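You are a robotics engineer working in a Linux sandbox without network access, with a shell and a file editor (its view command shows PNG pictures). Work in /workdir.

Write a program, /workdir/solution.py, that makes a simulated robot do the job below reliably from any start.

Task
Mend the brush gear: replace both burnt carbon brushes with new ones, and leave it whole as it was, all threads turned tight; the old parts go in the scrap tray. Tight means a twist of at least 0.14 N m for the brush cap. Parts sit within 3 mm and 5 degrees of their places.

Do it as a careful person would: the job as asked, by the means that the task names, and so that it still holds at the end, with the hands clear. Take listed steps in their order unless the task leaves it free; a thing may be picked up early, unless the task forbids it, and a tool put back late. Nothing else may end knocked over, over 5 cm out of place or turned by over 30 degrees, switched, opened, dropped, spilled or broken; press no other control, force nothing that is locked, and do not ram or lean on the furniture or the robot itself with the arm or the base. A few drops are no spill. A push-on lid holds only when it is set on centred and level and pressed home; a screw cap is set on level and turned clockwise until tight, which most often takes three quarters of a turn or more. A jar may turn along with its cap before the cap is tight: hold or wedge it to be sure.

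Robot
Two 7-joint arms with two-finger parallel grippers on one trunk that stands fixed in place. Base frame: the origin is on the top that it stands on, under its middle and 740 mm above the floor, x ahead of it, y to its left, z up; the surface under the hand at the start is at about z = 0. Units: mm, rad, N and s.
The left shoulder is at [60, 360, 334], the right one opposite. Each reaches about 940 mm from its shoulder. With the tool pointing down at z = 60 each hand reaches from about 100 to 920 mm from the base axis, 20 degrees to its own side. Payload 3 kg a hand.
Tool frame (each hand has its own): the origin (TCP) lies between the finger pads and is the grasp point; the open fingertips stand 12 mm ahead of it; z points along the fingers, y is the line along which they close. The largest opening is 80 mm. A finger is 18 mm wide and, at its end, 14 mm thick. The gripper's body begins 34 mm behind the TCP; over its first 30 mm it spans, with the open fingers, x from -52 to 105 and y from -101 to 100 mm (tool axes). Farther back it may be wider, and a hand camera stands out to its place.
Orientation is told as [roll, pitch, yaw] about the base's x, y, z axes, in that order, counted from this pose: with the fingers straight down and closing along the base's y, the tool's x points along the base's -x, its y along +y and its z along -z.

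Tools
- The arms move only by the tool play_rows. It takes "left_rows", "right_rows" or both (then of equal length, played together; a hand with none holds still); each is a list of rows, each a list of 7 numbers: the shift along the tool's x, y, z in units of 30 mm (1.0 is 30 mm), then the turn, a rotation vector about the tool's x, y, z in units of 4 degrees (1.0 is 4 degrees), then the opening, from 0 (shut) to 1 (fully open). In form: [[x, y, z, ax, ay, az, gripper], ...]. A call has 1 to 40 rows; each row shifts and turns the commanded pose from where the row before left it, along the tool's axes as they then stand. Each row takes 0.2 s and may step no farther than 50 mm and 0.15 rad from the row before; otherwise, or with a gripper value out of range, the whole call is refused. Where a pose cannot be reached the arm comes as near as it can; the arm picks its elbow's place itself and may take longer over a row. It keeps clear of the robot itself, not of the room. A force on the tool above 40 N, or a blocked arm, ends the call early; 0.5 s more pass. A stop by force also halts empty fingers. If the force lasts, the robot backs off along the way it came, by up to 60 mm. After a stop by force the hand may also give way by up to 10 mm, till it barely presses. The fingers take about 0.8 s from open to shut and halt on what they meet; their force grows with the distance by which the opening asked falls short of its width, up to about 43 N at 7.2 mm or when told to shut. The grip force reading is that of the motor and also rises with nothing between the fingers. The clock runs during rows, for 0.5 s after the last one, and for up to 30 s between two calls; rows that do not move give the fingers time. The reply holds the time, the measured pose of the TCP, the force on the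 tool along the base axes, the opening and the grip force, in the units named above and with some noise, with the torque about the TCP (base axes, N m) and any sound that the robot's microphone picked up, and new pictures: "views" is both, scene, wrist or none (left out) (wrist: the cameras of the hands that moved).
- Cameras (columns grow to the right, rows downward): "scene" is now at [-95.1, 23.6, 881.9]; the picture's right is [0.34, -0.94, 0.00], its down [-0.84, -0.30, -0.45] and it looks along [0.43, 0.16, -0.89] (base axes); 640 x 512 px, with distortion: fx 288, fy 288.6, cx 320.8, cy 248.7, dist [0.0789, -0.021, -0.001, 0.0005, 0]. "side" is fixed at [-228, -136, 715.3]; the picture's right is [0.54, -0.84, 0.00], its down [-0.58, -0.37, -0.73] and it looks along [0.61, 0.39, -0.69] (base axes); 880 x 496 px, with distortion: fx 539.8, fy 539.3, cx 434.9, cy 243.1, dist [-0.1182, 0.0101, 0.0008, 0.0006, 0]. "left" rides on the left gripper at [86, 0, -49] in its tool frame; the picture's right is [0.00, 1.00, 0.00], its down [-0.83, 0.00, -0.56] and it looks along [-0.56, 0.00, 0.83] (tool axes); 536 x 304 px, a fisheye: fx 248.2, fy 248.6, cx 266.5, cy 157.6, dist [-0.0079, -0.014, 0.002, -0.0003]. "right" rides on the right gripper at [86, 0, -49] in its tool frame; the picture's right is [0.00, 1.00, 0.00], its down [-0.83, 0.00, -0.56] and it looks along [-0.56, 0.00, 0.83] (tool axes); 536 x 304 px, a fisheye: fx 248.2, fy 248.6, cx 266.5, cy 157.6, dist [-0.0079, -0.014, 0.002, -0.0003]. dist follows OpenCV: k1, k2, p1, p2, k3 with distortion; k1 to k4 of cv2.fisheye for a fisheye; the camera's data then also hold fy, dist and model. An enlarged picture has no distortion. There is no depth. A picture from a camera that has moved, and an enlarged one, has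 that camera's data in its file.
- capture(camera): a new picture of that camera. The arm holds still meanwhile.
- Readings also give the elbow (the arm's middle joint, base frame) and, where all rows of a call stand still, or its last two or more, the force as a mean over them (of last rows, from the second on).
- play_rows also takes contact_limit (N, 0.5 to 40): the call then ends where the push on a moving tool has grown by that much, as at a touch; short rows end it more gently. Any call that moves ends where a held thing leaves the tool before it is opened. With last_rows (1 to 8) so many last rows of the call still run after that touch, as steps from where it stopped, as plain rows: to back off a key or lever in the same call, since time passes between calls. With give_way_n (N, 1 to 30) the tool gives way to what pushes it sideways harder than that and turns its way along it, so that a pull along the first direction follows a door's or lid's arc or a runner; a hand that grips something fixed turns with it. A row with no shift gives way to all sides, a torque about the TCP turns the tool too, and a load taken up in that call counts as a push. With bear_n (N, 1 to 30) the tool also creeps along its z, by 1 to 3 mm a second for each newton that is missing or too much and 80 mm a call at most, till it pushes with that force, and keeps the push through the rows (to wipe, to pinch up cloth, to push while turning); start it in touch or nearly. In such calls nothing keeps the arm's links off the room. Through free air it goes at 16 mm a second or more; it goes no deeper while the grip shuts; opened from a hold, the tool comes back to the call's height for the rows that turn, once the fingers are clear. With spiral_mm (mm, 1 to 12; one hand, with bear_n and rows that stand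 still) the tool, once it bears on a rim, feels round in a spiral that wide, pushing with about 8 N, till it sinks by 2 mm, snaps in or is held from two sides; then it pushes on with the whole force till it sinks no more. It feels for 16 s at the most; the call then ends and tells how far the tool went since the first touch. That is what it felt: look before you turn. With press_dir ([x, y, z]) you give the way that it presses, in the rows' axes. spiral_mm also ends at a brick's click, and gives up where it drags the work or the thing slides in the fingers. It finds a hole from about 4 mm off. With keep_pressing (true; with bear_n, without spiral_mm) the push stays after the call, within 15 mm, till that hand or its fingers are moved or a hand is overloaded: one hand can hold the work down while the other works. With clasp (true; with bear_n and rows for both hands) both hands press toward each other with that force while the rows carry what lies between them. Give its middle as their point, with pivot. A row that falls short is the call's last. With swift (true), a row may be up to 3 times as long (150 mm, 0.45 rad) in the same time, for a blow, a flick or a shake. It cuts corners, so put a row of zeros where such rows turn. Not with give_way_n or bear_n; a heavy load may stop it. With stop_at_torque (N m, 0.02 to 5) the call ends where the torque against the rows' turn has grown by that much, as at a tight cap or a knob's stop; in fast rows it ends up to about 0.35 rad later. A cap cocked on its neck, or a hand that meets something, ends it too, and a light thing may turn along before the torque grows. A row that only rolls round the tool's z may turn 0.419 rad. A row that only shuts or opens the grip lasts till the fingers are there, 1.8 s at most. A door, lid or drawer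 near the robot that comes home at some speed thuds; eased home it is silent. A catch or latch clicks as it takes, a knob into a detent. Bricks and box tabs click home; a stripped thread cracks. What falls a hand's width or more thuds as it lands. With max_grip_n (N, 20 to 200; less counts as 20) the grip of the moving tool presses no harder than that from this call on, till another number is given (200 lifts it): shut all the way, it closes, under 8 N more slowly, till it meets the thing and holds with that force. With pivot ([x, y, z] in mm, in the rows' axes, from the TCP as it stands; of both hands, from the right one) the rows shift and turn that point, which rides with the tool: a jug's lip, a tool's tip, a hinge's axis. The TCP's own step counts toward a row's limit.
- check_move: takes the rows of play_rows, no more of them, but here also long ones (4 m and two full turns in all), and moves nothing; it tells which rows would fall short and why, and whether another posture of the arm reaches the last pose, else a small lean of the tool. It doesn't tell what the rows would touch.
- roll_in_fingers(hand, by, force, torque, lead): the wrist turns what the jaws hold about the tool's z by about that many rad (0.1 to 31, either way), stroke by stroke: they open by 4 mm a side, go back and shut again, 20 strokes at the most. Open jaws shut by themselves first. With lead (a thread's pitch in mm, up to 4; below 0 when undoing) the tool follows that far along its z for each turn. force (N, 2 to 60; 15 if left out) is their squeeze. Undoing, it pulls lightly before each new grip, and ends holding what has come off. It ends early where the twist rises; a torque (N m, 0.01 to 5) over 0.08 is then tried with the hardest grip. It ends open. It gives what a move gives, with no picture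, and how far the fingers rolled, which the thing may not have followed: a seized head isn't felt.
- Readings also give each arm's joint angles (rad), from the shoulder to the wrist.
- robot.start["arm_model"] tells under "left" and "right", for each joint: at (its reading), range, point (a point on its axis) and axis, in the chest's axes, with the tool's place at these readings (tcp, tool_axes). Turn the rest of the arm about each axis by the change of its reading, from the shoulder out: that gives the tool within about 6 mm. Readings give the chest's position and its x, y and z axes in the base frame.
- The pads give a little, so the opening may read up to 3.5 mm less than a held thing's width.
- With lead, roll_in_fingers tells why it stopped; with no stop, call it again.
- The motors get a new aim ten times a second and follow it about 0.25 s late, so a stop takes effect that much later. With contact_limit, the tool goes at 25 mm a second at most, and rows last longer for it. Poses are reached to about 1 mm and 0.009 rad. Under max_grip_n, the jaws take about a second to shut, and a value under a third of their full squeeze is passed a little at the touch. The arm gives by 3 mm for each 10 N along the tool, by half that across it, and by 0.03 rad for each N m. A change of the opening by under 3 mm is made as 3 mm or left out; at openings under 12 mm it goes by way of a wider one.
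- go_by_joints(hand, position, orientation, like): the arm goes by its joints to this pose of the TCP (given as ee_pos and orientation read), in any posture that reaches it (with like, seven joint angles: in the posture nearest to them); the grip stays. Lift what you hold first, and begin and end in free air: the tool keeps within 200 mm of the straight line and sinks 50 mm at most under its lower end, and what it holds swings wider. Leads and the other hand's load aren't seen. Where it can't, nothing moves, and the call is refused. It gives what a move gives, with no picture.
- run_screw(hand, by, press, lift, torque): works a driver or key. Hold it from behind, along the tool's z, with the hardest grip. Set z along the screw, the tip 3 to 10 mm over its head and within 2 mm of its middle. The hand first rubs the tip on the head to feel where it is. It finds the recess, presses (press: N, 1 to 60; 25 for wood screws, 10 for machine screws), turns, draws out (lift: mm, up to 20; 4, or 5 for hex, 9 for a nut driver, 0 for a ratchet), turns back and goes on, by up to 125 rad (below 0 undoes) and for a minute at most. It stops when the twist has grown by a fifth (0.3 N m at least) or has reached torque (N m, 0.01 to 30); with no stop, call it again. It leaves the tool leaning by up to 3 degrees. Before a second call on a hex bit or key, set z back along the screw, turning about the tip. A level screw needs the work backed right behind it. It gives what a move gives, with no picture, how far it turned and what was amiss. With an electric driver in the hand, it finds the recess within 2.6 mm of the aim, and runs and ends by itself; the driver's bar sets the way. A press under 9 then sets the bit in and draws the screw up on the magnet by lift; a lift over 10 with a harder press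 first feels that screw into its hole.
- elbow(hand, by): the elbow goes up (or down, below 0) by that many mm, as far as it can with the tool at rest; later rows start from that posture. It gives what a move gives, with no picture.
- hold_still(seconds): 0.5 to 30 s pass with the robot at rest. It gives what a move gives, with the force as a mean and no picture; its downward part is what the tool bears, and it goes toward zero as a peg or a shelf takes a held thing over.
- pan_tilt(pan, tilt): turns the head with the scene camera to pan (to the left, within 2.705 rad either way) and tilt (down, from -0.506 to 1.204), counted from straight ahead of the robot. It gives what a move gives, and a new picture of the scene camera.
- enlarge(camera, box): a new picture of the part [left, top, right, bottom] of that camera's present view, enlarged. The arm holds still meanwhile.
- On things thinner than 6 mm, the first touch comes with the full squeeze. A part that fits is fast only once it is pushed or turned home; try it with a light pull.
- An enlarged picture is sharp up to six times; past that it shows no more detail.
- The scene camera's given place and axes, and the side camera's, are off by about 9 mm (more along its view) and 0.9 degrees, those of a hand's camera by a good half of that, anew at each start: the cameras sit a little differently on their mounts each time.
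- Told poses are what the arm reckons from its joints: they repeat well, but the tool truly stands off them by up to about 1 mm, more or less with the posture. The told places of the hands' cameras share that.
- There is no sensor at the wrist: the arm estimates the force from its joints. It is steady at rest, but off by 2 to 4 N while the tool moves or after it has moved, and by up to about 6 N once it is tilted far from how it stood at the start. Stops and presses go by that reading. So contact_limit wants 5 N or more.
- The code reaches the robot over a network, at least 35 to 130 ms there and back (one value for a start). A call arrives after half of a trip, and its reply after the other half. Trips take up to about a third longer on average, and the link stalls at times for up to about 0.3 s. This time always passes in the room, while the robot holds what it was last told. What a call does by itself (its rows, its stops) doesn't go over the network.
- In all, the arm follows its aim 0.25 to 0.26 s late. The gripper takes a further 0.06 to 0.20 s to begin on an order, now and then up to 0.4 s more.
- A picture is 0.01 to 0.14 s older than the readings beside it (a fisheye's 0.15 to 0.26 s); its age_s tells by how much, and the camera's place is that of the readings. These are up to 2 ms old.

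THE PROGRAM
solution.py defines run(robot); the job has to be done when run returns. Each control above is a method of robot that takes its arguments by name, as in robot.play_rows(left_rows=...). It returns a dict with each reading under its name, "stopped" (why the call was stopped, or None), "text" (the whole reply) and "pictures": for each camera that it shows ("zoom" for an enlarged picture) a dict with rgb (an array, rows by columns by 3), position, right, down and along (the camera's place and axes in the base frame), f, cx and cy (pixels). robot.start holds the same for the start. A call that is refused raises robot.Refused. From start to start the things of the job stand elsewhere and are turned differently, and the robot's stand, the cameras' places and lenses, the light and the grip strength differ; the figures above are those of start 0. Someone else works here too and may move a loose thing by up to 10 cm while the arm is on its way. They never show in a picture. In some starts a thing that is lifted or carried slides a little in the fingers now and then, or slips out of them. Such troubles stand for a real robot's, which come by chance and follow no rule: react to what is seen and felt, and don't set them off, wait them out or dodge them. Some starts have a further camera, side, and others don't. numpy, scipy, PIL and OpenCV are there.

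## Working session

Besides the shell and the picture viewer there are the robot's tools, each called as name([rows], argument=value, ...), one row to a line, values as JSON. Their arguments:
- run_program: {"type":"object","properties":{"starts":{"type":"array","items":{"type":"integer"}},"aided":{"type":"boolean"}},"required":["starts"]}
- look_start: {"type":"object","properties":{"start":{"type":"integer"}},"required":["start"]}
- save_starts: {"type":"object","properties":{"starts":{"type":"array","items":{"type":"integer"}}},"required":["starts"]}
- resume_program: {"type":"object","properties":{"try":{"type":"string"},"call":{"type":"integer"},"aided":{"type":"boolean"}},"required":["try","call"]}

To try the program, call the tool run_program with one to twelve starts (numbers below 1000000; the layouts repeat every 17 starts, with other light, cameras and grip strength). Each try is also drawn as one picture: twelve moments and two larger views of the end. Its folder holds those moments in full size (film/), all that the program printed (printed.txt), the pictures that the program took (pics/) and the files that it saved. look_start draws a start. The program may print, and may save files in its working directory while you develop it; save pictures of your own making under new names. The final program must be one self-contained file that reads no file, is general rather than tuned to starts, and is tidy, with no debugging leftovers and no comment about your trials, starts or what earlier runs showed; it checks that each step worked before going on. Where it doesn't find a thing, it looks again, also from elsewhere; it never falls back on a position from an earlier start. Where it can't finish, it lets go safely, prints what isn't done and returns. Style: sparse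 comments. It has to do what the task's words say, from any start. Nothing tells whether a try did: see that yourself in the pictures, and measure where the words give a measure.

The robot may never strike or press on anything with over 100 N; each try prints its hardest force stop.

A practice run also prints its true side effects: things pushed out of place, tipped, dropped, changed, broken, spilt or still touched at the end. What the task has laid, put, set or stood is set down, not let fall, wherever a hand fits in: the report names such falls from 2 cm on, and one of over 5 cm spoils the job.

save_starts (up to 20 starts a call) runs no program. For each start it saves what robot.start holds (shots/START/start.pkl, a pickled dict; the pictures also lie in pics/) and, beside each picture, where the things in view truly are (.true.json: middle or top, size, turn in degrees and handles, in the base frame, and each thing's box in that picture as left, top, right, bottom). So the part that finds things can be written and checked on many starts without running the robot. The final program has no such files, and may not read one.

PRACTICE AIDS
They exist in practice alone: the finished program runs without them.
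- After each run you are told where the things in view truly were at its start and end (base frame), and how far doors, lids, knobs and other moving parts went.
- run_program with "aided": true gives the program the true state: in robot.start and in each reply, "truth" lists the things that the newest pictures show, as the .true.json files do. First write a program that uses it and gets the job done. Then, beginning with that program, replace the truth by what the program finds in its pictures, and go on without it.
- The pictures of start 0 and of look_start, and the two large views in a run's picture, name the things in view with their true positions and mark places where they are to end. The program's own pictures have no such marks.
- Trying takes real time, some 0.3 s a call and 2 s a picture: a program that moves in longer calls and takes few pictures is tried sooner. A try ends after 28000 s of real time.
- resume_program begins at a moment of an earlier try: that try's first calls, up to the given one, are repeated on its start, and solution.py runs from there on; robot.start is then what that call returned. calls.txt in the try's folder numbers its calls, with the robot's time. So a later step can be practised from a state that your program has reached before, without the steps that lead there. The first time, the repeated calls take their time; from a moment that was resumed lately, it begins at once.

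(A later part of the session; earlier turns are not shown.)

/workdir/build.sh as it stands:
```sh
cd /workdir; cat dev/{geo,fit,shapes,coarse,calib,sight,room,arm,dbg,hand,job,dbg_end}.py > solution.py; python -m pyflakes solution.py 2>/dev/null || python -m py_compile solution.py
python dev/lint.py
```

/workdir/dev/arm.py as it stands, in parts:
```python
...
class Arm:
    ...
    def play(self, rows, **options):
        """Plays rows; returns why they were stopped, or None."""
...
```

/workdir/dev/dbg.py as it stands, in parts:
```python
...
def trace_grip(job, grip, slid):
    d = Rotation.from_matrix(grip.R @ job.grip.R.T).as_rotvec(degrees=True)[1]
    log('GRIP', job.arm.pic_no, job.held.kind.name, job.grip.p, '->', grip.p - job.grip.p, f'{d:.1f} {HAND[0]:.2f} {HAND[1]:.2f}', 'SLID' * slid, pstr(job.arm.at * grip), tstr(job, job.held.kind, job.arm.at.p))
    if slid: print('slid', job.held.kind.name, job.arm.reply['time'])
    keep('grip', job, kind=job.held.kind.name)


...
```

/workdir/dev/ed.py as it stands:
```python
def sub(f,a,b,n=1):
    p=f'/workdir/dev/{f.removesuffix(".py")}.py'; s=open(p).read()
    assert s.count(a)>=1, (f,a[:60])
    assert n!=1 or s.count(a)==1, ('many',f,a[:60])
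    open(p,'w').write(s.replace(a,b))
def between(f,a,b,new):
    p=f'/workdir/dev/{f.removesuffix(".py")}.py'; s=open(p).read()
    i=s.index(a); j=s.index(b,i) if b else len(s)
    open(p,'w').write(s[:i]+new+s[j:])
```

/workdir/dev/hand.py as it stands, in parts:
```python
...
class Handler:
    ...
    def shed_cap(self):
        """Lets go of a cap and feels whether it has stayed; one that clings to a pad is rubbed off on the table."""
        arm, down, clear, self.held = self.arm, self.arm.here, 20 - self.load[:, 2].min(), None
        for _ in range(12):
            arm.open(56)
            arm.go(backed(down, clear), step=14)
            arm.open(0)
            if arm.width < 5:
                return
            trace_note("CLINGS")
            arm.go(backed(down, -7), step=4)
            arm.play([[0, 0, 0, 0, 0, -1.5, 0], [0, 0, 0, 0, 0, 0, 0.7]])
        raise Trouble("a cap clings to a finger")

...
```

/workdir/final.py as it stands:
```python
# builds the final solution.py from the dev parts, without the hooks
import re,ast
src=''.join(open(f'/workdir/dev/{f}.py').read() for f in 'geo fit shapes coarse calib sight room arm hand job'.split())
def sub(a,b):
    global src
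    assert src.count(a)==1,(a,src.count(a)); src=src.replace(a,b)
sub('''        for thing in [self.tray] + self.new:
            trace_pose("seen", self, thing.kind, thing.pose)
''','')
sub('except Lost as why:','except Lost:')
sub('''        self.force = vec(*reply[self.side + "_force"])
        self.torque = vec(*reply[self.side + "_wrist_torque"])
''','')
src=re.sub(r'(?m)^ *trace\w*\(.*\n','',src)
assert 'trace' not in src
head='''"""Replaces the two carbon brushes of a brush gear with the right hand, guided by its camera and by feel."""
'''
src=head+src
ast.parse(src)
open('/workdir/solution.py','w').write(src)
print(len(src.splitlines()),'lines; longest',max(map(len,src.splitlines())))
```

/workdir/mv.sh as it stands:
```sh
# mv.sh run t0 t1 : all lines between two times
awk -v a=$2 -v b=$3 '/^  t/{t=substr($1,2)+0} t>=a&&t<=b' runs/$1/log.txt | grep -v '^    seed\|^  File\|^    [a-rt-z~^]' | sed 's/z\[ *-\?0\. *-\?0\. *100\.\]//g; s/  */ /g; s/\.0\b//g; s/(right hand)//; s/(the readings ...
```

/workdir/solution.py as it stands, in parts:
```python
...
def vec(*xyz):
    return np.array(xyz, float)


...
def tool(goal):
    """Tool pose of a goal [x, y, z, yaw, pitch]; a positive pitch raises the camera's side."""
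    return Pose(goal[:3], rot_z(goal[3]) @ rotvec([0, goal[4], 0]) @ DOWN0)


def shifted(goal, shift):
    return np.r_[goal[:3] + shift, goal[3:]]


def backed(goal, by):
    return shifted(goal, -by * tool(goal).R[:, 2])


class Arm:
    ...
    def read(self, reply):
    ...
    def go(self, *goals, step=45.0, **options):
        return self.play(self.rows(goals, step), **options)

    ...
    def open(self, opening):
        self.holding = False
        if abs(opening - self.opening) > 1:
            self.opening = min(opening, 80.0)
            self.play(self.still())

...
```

run_program(starts=[132,119,120,123,124,125,127,128,129,130])

```text
start 132: the program ran to its end; ended at 287 s after 197 calls; force stops 0; side effects: none; picture: runs/058_start132/film.png
truly, at the start (base frame, mm): new carbon brush middle [327.0, 311.0, 23.0], turned 62.0 degrees; new carbon brush middle [430.0, 430.0, 23.0], turned 156.0 degrees; brush guard middle [290.0, 64.0, 104.0], turned -135.0 degrees; scrap top [462.0, 209.0, 4.0], turned -146.0 degrees; leaflet middle [558.0, -40.0, 133.0], turned -144.0 degrees; yellow coil middle [523.0, 460.0, 12.0], turned -116.0 degrees; scrap tray middle [462.0, 209.0, 15.0], turned -146.0 degrees; blue coil middle [590.0, 392.0, 12.0], turned -139.0 degrees
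truly, at the end (base frame, mm): new carbon brush middle [161.0, 76.0, 23.0], turned 45.0 degrees; new carbon brush middle [430.0, 430.0, 23.0], turned 156.0 degrees; brush cap middle [268.0, 222.0, 14.0], turned 65.0 degrees; brush cap middle [285.0, 361.0, 14.0], turned -135.0 degrees; brush guard middle [196.0, 148.0, 30.0], turned -175.0 degrees; burnt carbon brush middle [442.0, 193.0, 27.0], turned -135.0 degrees; burnt carbon brush middle [484.0, 224.0, 27.0], turned -135.0 degrees; scrap top [462.0, 209.0, 4.0], turned -146.0 degrees; scrap tray middle [462.0, 209.0, 15.0], turned -146.0 degrees; leaflet middle [558.0, -40.0, 133.0], turned -144.0 degrees
Stopped: can't multiply sequence by non-int of type 'numpy.bool'. Not done: fitting new brush 1, fitting new brush 2, screwing on cap 1, screwing on cap 2, putting the guard back, taking the hand away.

start 119: the program ran to its end; ended at 291 s after 203 calls; force stops 0; side effects: none; picture: runs/058_start119/film.png
truly, at the start (base frame, mm): new carbon brush middle [179.0, 134.0, 23.0], turned -106.0 degrees; new carbon brush middle [239.0, 246.0, 23.0], turned 113.0 degrees; brush guard middle [290.0, 64.0, 104.0], turned -135.0 degrees; scrap top [456.0, 192.0, 4.0], turned 151.0 degrees; yellow coil middle [523.0, 460.0, 12.0], turned -116.0 degrees; blue coil middle [590.0, 534.0, 12.0], turned -150.0 degrees; blue coil middle [590.0, 392.0, 12.0], turned -139.0 degrees; leaflet middle [568.0, -24.0, 133.0], turned -127.0 degrees; red coil middle [654.0, 463.0, 12.0], turned -155.0 degrees; hand nut middle [633.0, 315.0, 8.0], turned -135.0 degrees; connection board middle [721.0, 368.0, 9.0], turned -135.0 degrees; scrap tray middle [456.0, 192.0, 15.0], turned 151.0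 degrees
truly, at the end (base frame, mm): new carbon brush middle [178.0, 114.0, 23.0], turned -135.0 degrees; new carbon brush middle [239.0, 246.0, 23.0], turned 113.0 degrees; brush cap middle [215.0, 184.0, 14.0], turned 166.0 degrees; brush cap middle [305.0, 328.0, 14.0], turned 132.0 degrees; brush guard middle [286.0, -104.0, 30.0], turned -135.0 degrees; burnt carbon brush middle [480.0, 178.0, 27.0], turned -135.0 degrees; burnt carbon brush middle [434.0, 205.0, 27.0], turned -135.0 degrees; scrap top [456.0, 192.0, 4.0], turned 151.0 degrees; scrap tray middle [456.0, 192.0, 15.0], turned 151.0 degrees; leaflet middle [568.0, -24.0, 133.0], turned -127.0 degrees
Stopped: can't multiply sequence by non-int of type 'numpy.bool'. Not done: fitting new brush 1, fitting new brush 2, screwing on cap 1, screwing on cap 2, putting the guard back, taking the hand away.

start 120: the program ran to its end; ended at 301 s after 203 calls; force stops 0; side effects: none; picture: runs/058_start120/film.png
truly, at the start (base frame, mm): new carbon brush middle [231.0, 426.0, 23.0], turned 59.0 degrees; new carbon brush middle [340.0, 293.0, 23.0], turned 44.0 degrees; brush guard middle [325.0, 99.0, 104.0], turned -135.0 degrees; scrap top [487.0, 224.0, 4.0], turned -30.0 degrees; leaflet middle [639.0, 59.0, 133.0], turned -130.0 degrees; scrap tray middle [487.0, 224.0, 15.0], turned -30.0 degrees; yellow coil middle [559.0, 495.0, 12.0], turned -116.0 degrees; blue coil middle [626.0, 428.0, 12.0], turned -139.0 degrees
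truly, at the end (base frame, mm): new carbon brush middle [231.0, 426.0, 23.0], turned 59.0 degrees; new carbon brush middle [303.0, 329.0, 23.0], turned 45.0 degrees; brush cap middle [285.0, 256.0, 14.0], turned 168.0 degrees; brush cap middle [358.0, -50.0, 14.0], turned 127.0 degrees; brush guard middle [214.0, 168.0, 30.0], turned -95.0 degrees; burnt carbon brush middle [508.0, 212.0, 27.0], turned -135.0 degrees; burnt carbon brush middle [464.0, 236.0, 27.0], turned -135.0 degrees; scrap top [487.0, 224.0, 4.0], turned -30.0 degrees; scrap tray middle [487.0, 224.0, 15.0], turned -30.0 degrees; yellow coil middle [559.0, 495.0, 12.0], turned -116.0 degrees; blue coil middle [626.0, 428.0, 12.0], turned -139.0 degrees; hand nut middle [668.0, 350.0, 8.0], turned -135.0 degrees
Stopped: can't multiply sequence by non-int of type 'numpy.bool'. Not done: fitting new brush 1, fitting new brush 2, screwing on cap 1, screwing on cap 2, putting the guard back, taking the hand away.

start 123: the program ran to its end; ended at 291 s after 196 calls; force stops 0; side effects: none; picture: runs/058_start123/film.png
truly, at the start (base frame, mm): new carbon brush middle [225.0, 216.0, 23.0], turned -112.0 degrees; new carbon brush middle [255.0, 184.0, 23.0], turned 30.0 degrees; brush guard middle [325.0, 99.0, 104.0], turned -135.0 degrees; scrap top [485.0, 221.0, 4.0], turned 169.0 degrees; leaflet middle [596.0, 25.0, 133.0], turned -140.0 degrees; yellow coil middle [559.0, 495.0, 12.0], turned -116.0 degrees; blue coil middle [626.0, 569.0, 12.0], turned -150.0 degrees; blue coil middle [626.0, 428.0, 12.0], turned -139.0 degrees; red coil middle [689.0, 499.0, 12.0], turned -155.0 degrees; hand nut middle [668.0, 350.0, 8.0], turned -135.0 degrees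; scrap tray middle [485.0, 221.0, 15.0], turned 169.0 degrees
truly, at the end (base frame, mm): new carbon brush middle [225.0, 216.0, 23.0], turned -112.0 degrees; new carbon brush middle [249.0, 168.0, 23.0], turned 45.0 degrees; brush cap middle [287.0, 257.0, 14.0], turned 166.0 degrees; brush cap middle [304.0, 328.0, 14.0], turned -134.0 degrees; brush guard middle [178.0, 94.0, 30.0], turned -135.0 degrees; burnt carbon brush middle [514.0, 215.0, 27.0], turned -135.0 degrees; burnt carbon brush middle [461.0, 225.0, 27.0], turned -135.0 degrees; scrap top [486.0, 221.0, 4.0], turned 169.0 degrees; scrap tray middle [486.0, 221.0, 15.0], turned 169.0 degrees; leaflet middle [596.0, 25.0, 133.0], turned -140.0 degrees
Stopped: can't multiply sequence by non-int of type 'numpy.bool'. Not done: fitting new brush 1, fitting new brush 2, screwing on cap 1, screwing on cap 2, putting the guard back, taking the hand away.

start 124: the program ran to its end; ended at 312 s after 216 calls; force stops 0; side effects: none; picture: runs/058_start124/film.png
truly, at the start (base frame, mm): new carbon brush middle [252.0, 280.0, 23.0], turned 91.0 degrees; new carbon brush middle [134.0, 94.0, 23.0], turned 109.0 degrees; brush guard middle [255.0, 28.0, 104.0], turned -135.0 degrees; scrap top [418.0, 164.0, 4.0], turned -148.0 degrees; leaflet middle [523.0, -34.0, 133.0], turned -132.0 degrees; blue coil middle [555.0, 357.0, 12.0], turned -139.0 degrees; yellow coil middle [488.0, 424.0, 12.0], turned -116.0 degrees; red coil middle [619.0, 428.0, 12.0], turned -155.0 degrees; hand nut middle [598.0, 279.0, 8.0], turned -135.0 degrees; blue coil middle [555.0, 499.0, 12.0], turned -150.0 degrees; connection board middle [686.0, 332.0, 9.0], turned -135.0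 degrees; scrap tray middle [418.0, 164.0, 15.0], turned -148.0 degrees
truly, at the end (base frame, mm): new carbon brush middle [252.0, 280.0, 23.0], turned 91.0 degrees; new carbon brush middle [159.0, 78.0, 23.0], turned 45.0 degrees; brush cap middle [305.0, 328.0, 14.0], turned 134.0 degrees; brush cap middle [466.0, 292.0, 14.0], turned 115.0 degrees; brush guard middle [213.0, 165.0, 30.0], turned -115.0 degrees; burnt carbon brush middle [397.0, 150.0, 27.0], turned -135.0 degrees; burnt carbon brush middle [443.0, 177.0, 27.0], turned -135.0 degrees; scrap top [418.0, 164.0, 4.0], turned -148.0 degrees; scrap tray middle [418.0, 164.0, 15.0], turned -148.0 degrees; leaflet middle [523.0, -34.0, 133.0], turned -132.0 degrees
Stopped: can't multiply sequence by non-int of type 'numpy.bool'. Not done: fitting new brush 1, fitting new brush 2, screwing on cap 1, screwing on cap 2, putting the guard back, taking the hand away.

start 125: the program ran to its end; ended at 301 s after 209 calls; force stops 0; side effects: none; picture: runs/058_start125/film.png
truly, at the start (base frame, mm): new carbon brush middle [294.0, 317.0, 23.0], turned -151.0 degrees; new carbon brush middle [184.0, 124.0, 23.0], turned 146.0 degrees; brush guard middle [290.0, 64.0, 104.0], turned -135.0 degrees; scrap top [481.0, 197.0, 4.0], turned -124.0 degrees; leaflet middle [601.0, 29.0, 133.0], turned -143.0 degrees; yellow coil middle [523.0, 460.0, 12.0], turned -116.0 degrees; blue coil middle [590.0, 534.0, 12.0], turned -150.0 degrees; blue coil middle [590.0, 392.0, 12.0], turned -139.0 degrees; red coil middle [654.0, 463.0, 12.0], turned -155.0 degrees; hand nut middle [633.0, 315.0, 8.0], turned -135.0 degrees; scrap tray middle [481.0, 197.0, 15.0], turned -124.0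 degrees; connection board middle [721.0, 368.0, 9.0], turned -135.0 degrees
truly, at the end (base frame, mm): new carbon brush middle [294.0, 317.0, 23.0], turned -151.0 degrees; new carbon brush middle [159.0, 78.0, 23.0], turned -135.0 degrees; brush cap middle [285.0, -103.0, 14.0], turned 126.0 degrees; brush cap middle [338.0, -151.0, 14.0], turned 169.0 degrees; brush guard middle [250.0, 185.0, 30.0], turned -115.0 degrees; burnt carbon brush middle [468.0, 175.0, 27.0], turned -135.0 degrees; burnt carbon brush middle [497.0, 218.0, 27.0], turned -135.0 degrees; scrap top [481.0, 197.0, 4.0], turned -124.0 degrees; scrap tray middle [481.0, 197.0, 15.0], turned -124.0 degrees
CLINGS
Stopped: can't multiply sequence by non-int of type 'numpy.bool'. Not done: fitting new brush 1, fitting new brush 2, screwing on cap 1, screwing on cap 2, putting the guard back, taking the hand away.

start 127: the program ran to its end; ended at 324 s after 222 calls; force stops 0; side effects: none; picture: runs/058_start127/film.png
truly, at the start (base frame, mm): new carbon brush middle [394.0, 89.0, 31.0], turned 41.0 degrees; new carbon brush middle [156.0, 149.0, 23.0], turned 9.0 degrees; brush guard middle [290.0, 64.0, 104.0], turned -135.0 degrees; scrap top [503.0, 215.0, 4.0], turned -91.0 degrees; leaflet middle [559.0, -50.0, 133.0], turned -136.0 degrees; yellow coil middle [523.0, 460.0, 12.0], turned -116.0 degrees; blue coil middle [590.0, 392.0, 12.0], turned -139.0 degrees; blue coil middle [590.0, 534.0, 12.0], turned -150.0 degrees; scrap tray middle [503.0, 215.0, 15.0], turned -91.0 degrees
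truly, at the end (base frame, mm): new carbon brush middle [178.0, 94.0, 23.0], turned 45.0 degrees; new carbon brush middle [156.0, 149.0, 23.0], turned 9.0 degrees; brush cap middle [304.0, 326.0, 14.0], turned -133.0 degrees; brush cap middle [284.0, -103.0, 14.0], turned 104.0 degrees; brush guard middle [231.0, 186.0, 30.0], turned -95.0 degrees; burnt carbon brush middle [506.0, 189.0, 27.0], turned -135.0 degrees; burnt carbon brush middle [503.0, 240.0, 27.0], turned -135.0 degrees; scrap top [503.0, 215.0, 4.0], turned -91.0 degrees; scrap tray middle [503.0, 215.0, 15.0], turned -91.0 degrees; leaflet middle [559.0, -50.0, 133.0], turned -136.0 degrees
Stopped: can't multiply sequence by non-int of type 'numpy.bool'. Not done: fitting new brush 1, fitting new brush 2, screwing on cap 1, screwing on cap 2, putting the guard back, taking the hand away.

start 128: the program ran to its end; ended at 295 s after 198 calls; force stops 0; side effects: none; picture: runs/058_start128/film.png
truly, at the start (base frame, mm): new carbon brush middle [215.0, 138.0, 23.0], turned -101.0 degrees; new carbon brush middle [330.0, 239.0, 23.0], turned -20.0 degrees; brush guard middle [325.0, 99.0, 104.0], turned -135.0 degrees; scrap top [518.0, 227.0, 4.0], turned 132.0 degrees; leaflet middle [655.0, 48.0, 133.0], turned -129.0 degrees; yellow coil middle [559.0, 495.0, 12.0], turned -116.0 degrees; blue coil middle [626.0, 428.0, 12.0], turned -139.0 degrees; blue coil middle [626.0, 569.0, 12.0], turned -150.0 degrees; red coil middle [689.0, 499.0, 12.0], turned -155.0 degrees; hand nut middle [668.0, 350.0, 8.0], turned -135.0 degrees
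truly, at the end (base frame, mm): new carbon brush middle [215.0, 138.0, 23.0], turned -101.0 degrees; new carbon brush middle [230.0, 185.0, 23.0], turned 45.0 degrees; brush cap middle [269.0, 238.0, 14.0], turned 167.0 degrees; brush cap middle [287.0, 293.0, 14.0], turned -155.0 degrees; brush guard middle [358.0, -50.0, 30.0], turned -115.0 degrees; burnt carbon brush middle [536.0, 210.0, 27.0], turned -135.0 degrees; burnt carbon brush middle [503.0, 248.0, 27.0], turned -135.0 degrees; scrap top [518.0, 227.0, 4.0], turned 132.0 degrees; scrap tray middle [518.0, 227.0, 15.0], turned 132.0 degrees
Stopped: can't multiply sequence by non-int of type 'numpy.bool'. Not done: fitting new brush 1, fitting new brush 2, screwing on cap 1, screwing on cap 2, putting the guard back, taking the hand away.

start 129: the program ran to its end; ended at 344 s after 243 calls; force stops 0; side effects: none; picture: runs/058_start129/film.png
truly, at the start (base frame, mm): new carbon brush middle [215.0, 248.0, 23.0], turned 82.0 degrees; new carbon brush middle [275.0, 221.0, 23.0], turned -135.0 degrees; brush guard middle [290.0, 64.0, 104.0], turned -135.0 degrees; scrap top [459.0, 222.0, 4.0], turned -135.0 degrees; leaflet middle [531.0, 22.0, 133.0], turned -136.0 degrees; yellow coil middle [523.0, 460.0, 12.0], turned -116.0 degrees; scrap tray middle [459.0, 222.0, 15.0], turned -135.0 degrees; blue coil middle [590.0, 392.0, 12.0], turned -139.0 degrees; hand nut middle [633.0, 315.0, 8.0], turned -135.0 degrees; blue coil middle [590.0, 534.0, 12.0], turned -150.0 degrees; red coil middle [654.0, 463.0, 12.0], turned -155.0 degrees
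truly, at the end (base frame, mm): new carbon brush middle [215.0, 248.0, 23.0], turned 82.0 degrees; new carbon brush middle [160.0, 77.0, 23.0], turned -135.0 degrees; brush cap middle [322.0, 345.0, 14.0], turned -135.0 degrees; brush cap middle [280.0, 295.0, 14.0], turned -150.0 degrees; brush guard middle [196.0, 149.0, 30.0], turned -175.0 degrees; burnt carbon brush middle [441.0, 202.0, 27.0], turned -135.0 degrees; burnt carbon brush middle [479.0, 239.0, 27.0], turned -135.0 degrees; scrap top [459.0, 222.0, 4.0], turned -135.0 degrees; leaflet middle [531.0, 22.0, 133.0], turned -136.0 degrees; scrap tray middle [459.0, 222.0, 15.0], turned -135.0 degrees
CLINGS
CLINGS
CLINGS
CLINGS
CLINGS
CLINGS
CLINGS
CLINGS
CLINGS
Stopped: can't multiply sequence by non-int of type 'numpy.bool'. Not done: fitting new brush 1, fitting new brush 2, screwing on cap 1, screwing on cap 2, putting the guard back, taking the hand away.

start 130: the program ran to its end; ended at 341 s after 218 calls; force stops 0; side effects: none; picture: runs/058_start130/film.png
truly, at the start (base frame, mm): new carbon brush middle [232.0, 167.0, 23.0], turned 140.0 degrees; new carbon brush middle [460.0, 364.0, 23.0], turned -171.0 degrees; brush guard middle [290.0, 64.0, 104.0], turned -135.0 degrees; scrap top [492.0, 188.0, 4.0], turned -117.0 degrees; leaflet middle [561.0, -50.0, 133.0], turned -142.0 degrees; yellow coil middle [523.0, 460.0, 12.0], turned -116.0 degrees; blue coil middle [590.0, 392.0, 12.0], turned -139.0 degrees; hand nut middle [633.0, 315.0, 8.0], turned -135.0 degrees; blue coil middle [590.0, 534.0, 12.0], turned -150.0 degrees; red coil middle [654.0, 463.0, 12.0], turned -155.0 degrees; scrap tray middle [492.0, 188.0, 15.0], turned -117.0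 degrees; connection board middle [721.0, 368.0, 9.0], turned -135.0 degrees
truly, at the end (base frame, mm): new carbon brush middle [232.0, 167.0, 23.0], turned 140.0 degrees; new carbon brush middle [140.0, 59.0, 23.0], turned -135.0 degrees; brush cap middle [268.0, 219.0, 14.0], turned 67.0 degrees; brush cap middle [304.0, 328.0, 14.0], turned -135.0 degrees; brush guard middle [98.0, 128.0, 30.0], turned 163.0 degrees; burnt carbon brush middle [482.0, 164.0, 27.0], turned -135.0 degrees; burnt carbon brush middle [505.0, 212.0, 27.0], turned -135.0 degrees; scrap top [492.0, 188.0, 4.0], turned -117.0 degrees; scrap tray middle [492.0, 188.0, 15.0], turned -117.0 degrees
LOST a part has slipped from the fingers
lost guard [159.5  94.  142.2] yaw25.0 z[ -0.   0. 100.] 79.4
found guard [101.3 131.8  23.5] yaw-17.0 z[29. 96.  0.] 123.7
Stopped: can't multiply sequence by non-int of type 'numpy.bool'. Not done: fitting new brush 1, fitting new brush 2, screwing on cap 1, screwing on cap 2, putting the guard back, taking the hand away.
```

```bash
cd /workdir; sed -i "s/'SLID' \* slid/'SLID' * bool(slid)/" dev/dbg.py; F='s/  */ /g; s/\.0\b//g; s/tz[-0-9.]* //; s/e\[[^]]*\] j[-0-9.,]*//; s/(right hand)//; s/the force on the tool changed by as much as was asked/CONTACT/; s/z\[[^]]*\]//g'; grep -n "CLINGS\|^STEP" runs/058_start129/log.txt | cut -c1-22 | tr '\n' ' '; echo; n=$(grep -n "CLINGS" runs/058_start129/log.txt | head -1 | cut -d: -f1); sed -n "$((n-5)),$((n+12))p" runs/058_start129/log.txt | sed "$F" | cut -c1-110; for r in runs/0[3-5]*/; do c=$(grep -c CLINGS $r/log.txt 2>/dev/null); [ "$c" -gt 0 ] 2>/dev/null && echo -n "$c "; done
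```

```text
1:STEP finding the par 36:STEP laying out the 37:STEP taking off the 52:STEP unscrewing cap 82:STEP unscrewing cap 117:NOTE CLINGS 123:NOTE CLINGS 129:NOTE CLINGS 135:NOTE CLINGS 141:NOTE CLINGS 147:NOTE CLINGS 153:NOTE CLINGS 159:NOTE CLINGS 165:NOTE CLINGS 171:STEP scrapping bur 189:STEP scrapping bur 206:STEP fitting new b 
 t198.9 n4 p[286.2 291.8 31.7] y223 p-0.1 w37 f[-1.6 1.6 0.8]  {'contact_limit': 8}
 t202.1 n17 p[286.7 292.4 19.2] y223 p-0.1 w37 f[-2.1 0.6 1.3]  {'contact_limit': 6} stopped in row 13 : CONTA
 t203.2 n1 p[286.7 292.4 19.1] y223 p-0.1 w55.9 f[-2. 0.8 0.5]  
 t204.4 n3 p[285.8 292.4 47.4] y223 p-0.1 w55.9 f[-0.4 -0.9 -1.9]  
 t205.9 n1 p[286.2 292.5 47.5] y223 p-0.1 w37.2 f[-0.6 -1. -1.8]  
NOTE CLINGS
 t208.2 n9 p[286.4 293.6 18.7] y223 p-0.1 w37 f[-1.7 -2. 11.1]  
 t209.6 n2 p[286.5 294.4 16.8] y229 p-0.1 w56.4 f[-1.2 3.2 6.6]  
 t210.4 n1 p[286.3 294.4 16.5] y229 p-0.1 w56.4 f[-1.5 3. 6.4]  
 t211.6 n3 p[286.6 290.6 44. ] y223 p-0.1 w56.1 f[-1.3 0.3 -0.9]  
 t212.7 n1 p[286.7 290.5 43.6] y223 p-0.1 w37.2 f[-1.3 0.5 -0.8]  
NOTE CLINGS
 t214.9 n8 p[287. 294.1 18.8] y223 p-0.1 w37.2 f[-1.5 -2. 10.2]  
 t216.3 n2 p[286.2 295. 16.5] y229 p-0.1 w56.4 f[-1. 3.5 5.4]  
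 t217 n1 p[286.1 294.9 16.3] y229 p-0.1 w56.4 f[-1.1 3.1 5.1]  
 t218.2 n3 p[286.4 290.1 43.3] y223 p-0.1 w56.2 f[-0.7 0. -0.1]  
 t219.4 n1 p[287.2 289.4 43.9] y223 p-0.1 w37 f[-1.4 0.1 -0.4]  
NOTE CLINGS
1 1 2 2 1 1 1 1 1 3 1 1 1 2 1 1 1 1 2 1 1 9 
```

```bash
cd /workdir; grep -n " 20[2-6]\.[0-9] s" runs/058_start129/calls.txt | tr '\n' ' '; n=$(grep -n "CLINGS" runs/058_start129/log.txt | tail -1 | cut -d: -f1); sed -n "$((n+1)),$((n+5))p" runs/058_start129/log.txt | sed 's/  */ /g; s/e\[[^]]*\] j[-0-9.,]*//' | cut -c1-90; cat > mini.sh <<'E'
# mini.sh FILE : experiment program for resume_program
cd /workdir; cat dev/{geo,fit,shapes,coarse,calib,sight,room,arm}.py > solution.py; cat >> solution.py <<'X'

np.set_printoptions(suppress=True, precision=1, linewidth=200)
def trace(*a): pass
def trace_short(*a): pass
def mk(robot):
    arm = Arm.__new__(Arm)
    arm.robot, arm.side = robot, 'right'
    arm.shoulder, arm.height, arm.roll_range = vec(60, -360), 334, [-3.65, 2.08]
    arm.mount, arm.holding, arm.opening = np.zeros(6), False, 0
    arm.read(robot.start); arm.axes = arm.at.R
    return arm
X
cat $1 >> solution.py
E
cat > tmp/e1.py <<'E'
def run(robot):
    arm = mk(robot); up = arm.here; down = np.r_[up[:2], 19.1, up[3:]]
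    arm.open(70); robot.enlarge(camera='right', box=[140, 60, 400, 300]); arm.open(0)
    print('w', arm.width)
    for k in range(4):
        arm.go(backed(down, -5), step=4)
        arm.open(56)
        x = tool(down).R[:, 0]
        arm.go(shifted(backed(down, -5), 12 * x), shifted(backed(down, -5), -12 * x), backed(down, -5), step=6)
        arm.go(up, step=14); arm.open(0); print('slide', k, arm.width)
        if arm.width < 5: break
E
bash mini.sh tmp/e1.py
```

```text
132:132 202.1 s play_rows 133:133 203.2 s play_rows 134:134 204.4 s play_rows 135:135 205.9 s play_rows  t262.0 n9 p[287.4 293.6 18.7] y223.0 p-0.1 w37.0 f[-2.3 -4.3 12.6] tz-0.09  
 t263.2 n2 p[285.9 295.5 15.6] y229.0 p-0.1 w56.5 f[-1.1 4.1 6.6] tz-0.1  
 t263.9 n1 p[285.7 295.4 15.3] y229.0 p-0.1 w56.5 f[-1.5 3.6 6.3] tz-0.08  
 t265.1 n3 p[287.1 289.3 43.9] y223.0 p-0.1 w56.1 f[-1. 0.9 -0.6] tz-0.09  
 t266.3 n1 p[286.8 289.7 44. ] y223.0 p-0.1 w0.0 f[-1. 0.8 0.2] tz-0.04  
```

resume_program(try="058_start129", call=135)

```text
start 129: the program ran to its end; ended at 216 s after 8 calls; force stops 1, the hardest at 40 N; side effects: none; picture: runs/059_start129/film.png
truly, at the start (base frame, mm): new carbon brush middle [215.0, 248.0, 23.0], turned 82.0 degrees; new carbon brush middle [275.0, 221.0, 23.0], turned -135.0 degrees; brush guard middle [290.0, 64.0, 104.0], turned -135.0 degrees; scrap top [459.0, 222.0, 4.0], turned -135.0 degrees; leaflet middle [531.0, 22.0, 133.0], turned -136.0 degrees; yellow coil middle [523.0, 460.0, 12.0], turned -116.0 degrees; scrap tray middle [459.0, 222.0, 15.0], turned -135.0 degrees; blue coil middle [590.0, 392.0, 12.0], turned -139.0 degrees; hand nut middle [633.0, 315.0, 8.0], turned -135.0 degrees; blue coil middle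 [590.0, 534.0, 12.0], turned -150.0 degrees; red coil middle [654.0, 463.0, 12.0], turned -155.0 degrees
truly, at the end (base frame, mm): new carbon brush middle [215.0, 248.0, 23.0], turned 82.0 degrees; new carbon brush middle [275.0, 221.0, 23.0], turned -135.0 degrees; brush cap middle [322.0, 345.0, 14.0], turned -135.0 degrees; brush cap middle [277.0, 294.0, 14.0], turned -161.0 degrees; brush guard middle [196.0, 149.0, 30.0], turned -175.0 degrees; burnt carbon brush middle [315.0, 88.0, 81.0], turned -135.0 degrees; burnt carbon brush middle [265.0, 39.0, 81.0], turned -135.0 degrees; scrap top [459.0, 222.0, 4.0], turned -135.0 degrees; scrap tray middle [459.0, 222.0, 15.0], turned -135.0 degrees; yellow coil middle [523.0, 460.0, 12.0], turned -116.0 degrees; blue coil middle [590.0, 392.0, 12.0], turned -139.0 degrees; hand nut middle [633.0, 315.0, 8.0], turned -135.0 degrees; leaflet middle [531.0, 22.0, 133.0], turned -136.0 degrees; blue coil middle [590.0, 534.0, 12.0], turned -150.0 degrees; red coil middle [654.0, 463.0, 12.0], turned -155.0 degrees; connection board middle [721.0, 368.0, 9.0], turned -135.0 degrees
w 37.4
slide 0 0.0
```

```bash
cd /workdir; cat runs/059_start129/calls.txt | tail -8 | cut -c1-150; python -c "
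import cv2,glob
f=sorted(glob.glob('runs/059_start129/pics/*zoom.png'))[-1]; im=cv2.imread(f); cv2.imwrite('tmp/m.png',cv2.resize(im,None,fx=0.7,fy=0.7))"
```

```text
136 207.1 s play_rows
137 207.1 s enlarge
138 208.5 s play_rows
139 210.9 s play_rows
140 212.5 s play_rows
141 213.7 s play_rows
142 214.8 s play_rows
143 216.2 s play_rows
```

View /workdir/tmp/m.png

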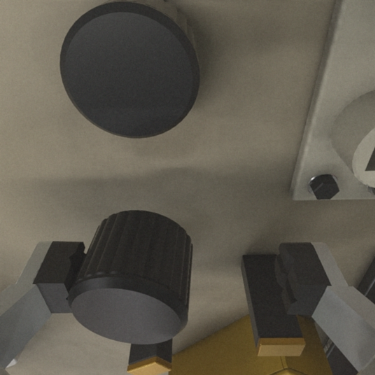

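```bash
cd /workdir; cat > tmp/e1.py <<'E'
def run(robot):
    arm = mk(robot); up = arm.here; down = np.r_[up[:2], 19.1, up[3:]]
    for k in range(6):
        arm.go(backed(down, -7), step=4)
        arm.play([[0, 0, 0, 0, 0, 1.5 * (-1) ** k, 0], [0, 0, 0, 0, 0, 0, 0.7]])
        arm.open(56)
        arm.go(up, step=14); arm.open(0); print('twist', k, arm.width)
        if arm.width < 5: break
E
bash mini.sh tmp/e1.py
```

```text
(no output)
```

resume_program(try="058_start129", call=135)

```text
start 129: the program ran to its end; ended at 220 s after 10 calls; force stops 0; side effects: none; picture: runs/060_start129/film.png
truly, at the start (base frame, mm): new carbon brush middle [215.0, 248.0, 23.0], turned 82.0 degrees; new carbon brush middle [275.0, 221.0, 23.0], turned -135.0 degrees; brush guard middle [290.0, 64.0, 104.0], turned -135.0 degrees; scrap top [459.0, 222.0, 4.0], turned -135.0 degrees; leaflet middle [531.0, 22.0, 133.0], turned -136.0 degrees; yellow coil middle [523.0, 460.0, 12.0], turned -116.0 degrees; scrap tray middle [459.0, 222.0, 15.0], turned -135.0 degrees; blue coil middle [590.0, 392.0, 12.0], turned -139.0 degrees; hand nut middle [633.0, 315.0, 8.0], turned -135.0 degrees; blue coil middle [590.0, 534.0, 12.0], turned -150.0 degrees; red coil middle [654.0, 463.0, 12.0], turned -155.0 degrees
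truly, at the end (base frame, mm): new carbon brush middle [215.0, 248.0, 23.0], turned 82.0 degrees; new carbon brush middle [275.0, 221.0, 23.0], turned -135.0 degrees; brush cap middle [322.0, 345.0, 14.0], turned -135.0 degrees; brush cap middle [277.0, 297.0, 14.0], turned -155.0 degrees; brush guard middle [196.0, 149.0, 30.0], turned -175.0 degrees; burnt carbon brush middle [315.0, 88.0, 81.0], turned -135.0 degrees; burnt carbon brush middle [265.0, 39.0, 81.0], turned -135.0 degrees; scrap top [459.0, 222.0, 4.0], turned -135.0 degrees; scrap tray middle [459.0, 222.0, 15.0], turned -135.0 degrees; yellow coil middle [523.0, 460.0, 12.0], turned -116.0 degrees; blue coil middle [590.0, 392.0, 12.0], turned -139.0 degrees; hand nut middle [633.0, 315.0, 8.0], turned -135.0 degrees; leaflet middle [531.0, 22.0, 133.0], turned -136.0 degrees; blue coil middle [590.0, 534.0, 12.0], turned -150.0 degrees; red coil middle [654.0, 463.0, 12.0], turned -155.0 degrees; connection board middle [721.0, 368.0, 9.0], turned -135.0 degrees
twist 0 37.2
twist 1 0.0
```

```bash
cd /workdir/dev; python - <<'E'
from ed import *
sub('hand.py','''        for _ in range(12):
            arm.open(56)''','''        for k in range(14):
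            arm.open(56)''')
sub('hand.py','''            arm.play([[0, 0, 0, 0, 0, -1.5, 0], [0, 0, 0, 0, 0, 0, 0.7]])
''','''            twist = [[0, 0, 0, 0, 0, -1.5 * (-1) ** k, 0], [0, 0, 0, 0, 0, 0, 0.7]]
            arm.play(twist + [[way / 5, 0, 0, 0, 0, 0, 0.7] for way in (1, 1, -1, -1, -1, 1) if k > 2])
''')
E
cd ..; bash build.sh
```

```text
attr? 1096 job __dict__
unused: ['VERBOSE', 'TRUTH']
```

run_program(starts=[132,129])

```text
start 132: the program ran to its end; ended at 544 s after 356 calls; force stops 1, the hardest at 40 N; side effects: none; picture: runs/061_start132/film.png
truly, at the start (base frame, mm): new carbon brush middle [327.0, 311.0, 23.0], turned 62.0 degrees; new carbon brush middle [430.0, 430.0, 23.0], turned 156.0 degrees; brush guard middle [290.0, 64.0, 104.0], turned -135.0 degrees; scrap top [462.0, 209.0, 4.0], turned -146.0 degrees; leaflet middle [558.0, -40.0, 133.0], turned -144.0 degrees; yellow coil middle [523.0, 460.0, 12.0], turned -116.0 degrees; scrap tray middle [462.0, 209.0, 15.0], turned -146.0 degrees; blue coil middle [590.0, 392.0, 12.0], turned -139.0 degrees
truly, at the end (base frame, mm): new carbon brush middle [315.0, 88.0, 81.0], turned 46.0 degrees; new carbon brush middle [265.0, 39.0, 81.0], turned -135.0 degrees; brush guard middle [290.0, 64.0, 104.0], turned -135.0 degrees; burnt carbon brush middle [442.0, 194.0, 27.0], turned -135.0 degrees; burnt carbon brush middle [486.0, 222.0, 27.0], turned -135.0 degrees; scrap top [462.0, 209.0, 4.0], turned -146.0 degrees; leaflet middle [558.0, -40.0, 133.0], turned -144.0 degrees; scrap tray middle [462.0, 209.0, 15.0], turned -146.0 degrees
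CLINGS
end 544.2

start 129: the program ran to its end; ended at 532 s after 349 calls; force stops 1, the hardest at 40 N; side effects: none; picture: runs/061_start129/film.png
truly, at the start (base frame, mm): new carbon brush middle [215.0, 248.0, 23.0], turned 82.0 degrees; new carbon brush middle [275.0, 221.0, 23.0], turned -135.0 degrees; brush guard middle [290.0, 64.0, 104.0], turned -135.0 degrees; scrap top [459.0, 222.0, 4.0], turned -135.0 degrees; leaflet middle [531.0, 22.0, 133.0], turned -136.0 degrees; yellow coil middle [523.0, 460.0, 12.0], turned -116.0 degrees; scrap tray middle [459.0, 222.0, 15.0], turned -135.0 degrees; blue coil middle [590.0, 392.0, 12.0], turned -139.0 degrees; hand nut middle [633.0, 315.0, 8.0], turned -135.0 degrees; blue coil middle [590.0, 534.0, 12.0], turned -150.0 degrees; red coil middle [654.0, 463.0, 12.0], turned -155.0 degrees
truly, at the end (base frame, mm): new carbon brush middle [265.0, 39.0, 81.0], turned 46.0 degrees; new carbon brush middle [315.0, 88.0, 81.0], turned -135.0 degrees; brush guard middle [290.0, 64.0, 104.0], turned -135.0 degrees; burnt carbon brush middle [441.0, 203.0, 27.0], turned -135.0 degrees; burnt carbon brush middle [479.0, 238.0, 27.0], turned -135.0 degrees; scrap top [459.0, 222.0, 4.0], turned -135.0 degrees; leaflet middle [531.0, 22.0, 133.0], turned -136.0 degrees; scrap tray middle [459.0, 222.0, 15.0], turned -135.0 degrees
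end 531.9
```

```bash
cd /workdir; python final.py; python dev/lint.py; wc -l solution.py; sed -n 1,60p solution.py
```

```text
1686 lines; longest 134
unused: ['run']
1686 solution.py
"""Replaces the two carbon brushes of a brush gear with the right hand, guided by its camera and by feel."""
import contextlib
import copy
import functools
import itertools
import math
import re

import cv2
import numpy as np
from scipy.optimize import least_squares
from scipy.spatial.transform import Rotation

UP = np.array([0.0, 0.0, 1.0])
DOWN0 = np.diag([-1.0, 1.0, -1.0])
rad = math.radians


def rotvec(v):
    return cv2.Rodrigues(np.asarray(v, float))[0]


def rot_z(a):
    return rotvec([0, 0, a])


def vec(*xyz):
    return np.array(xyz, float)


def wrap(a, period=2 * math.pi):
    return (a + period / 2) % period - period / 2


def ramp(x, zero, one):
    return np.clip((x - zero) / (one - zero), 0, 1)


class Pose:
    def __init__(self, p, R):
        self.p, self.R = np.array(p, float), np.array(R, float)

    def __call__(self, pts):
        return np.asarray(pts, float) @ self.R.T + self.p

    def __mul__(self, other):
        return Pose(self(other.p), self.R @ other.R)

    def local(self, pts):
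        return (np.asarray(pts, float) - self.p) @ self.R

    def inv(self):
        return Pose(-self.R.T @ self.p, self.R.T)

    def moved(self, shift):
        return Pose(self.p + shift, self.R)

    @property
    def yaw(self):
        return math.atan2(self.R[1, 0], self.R[0, 0])
```

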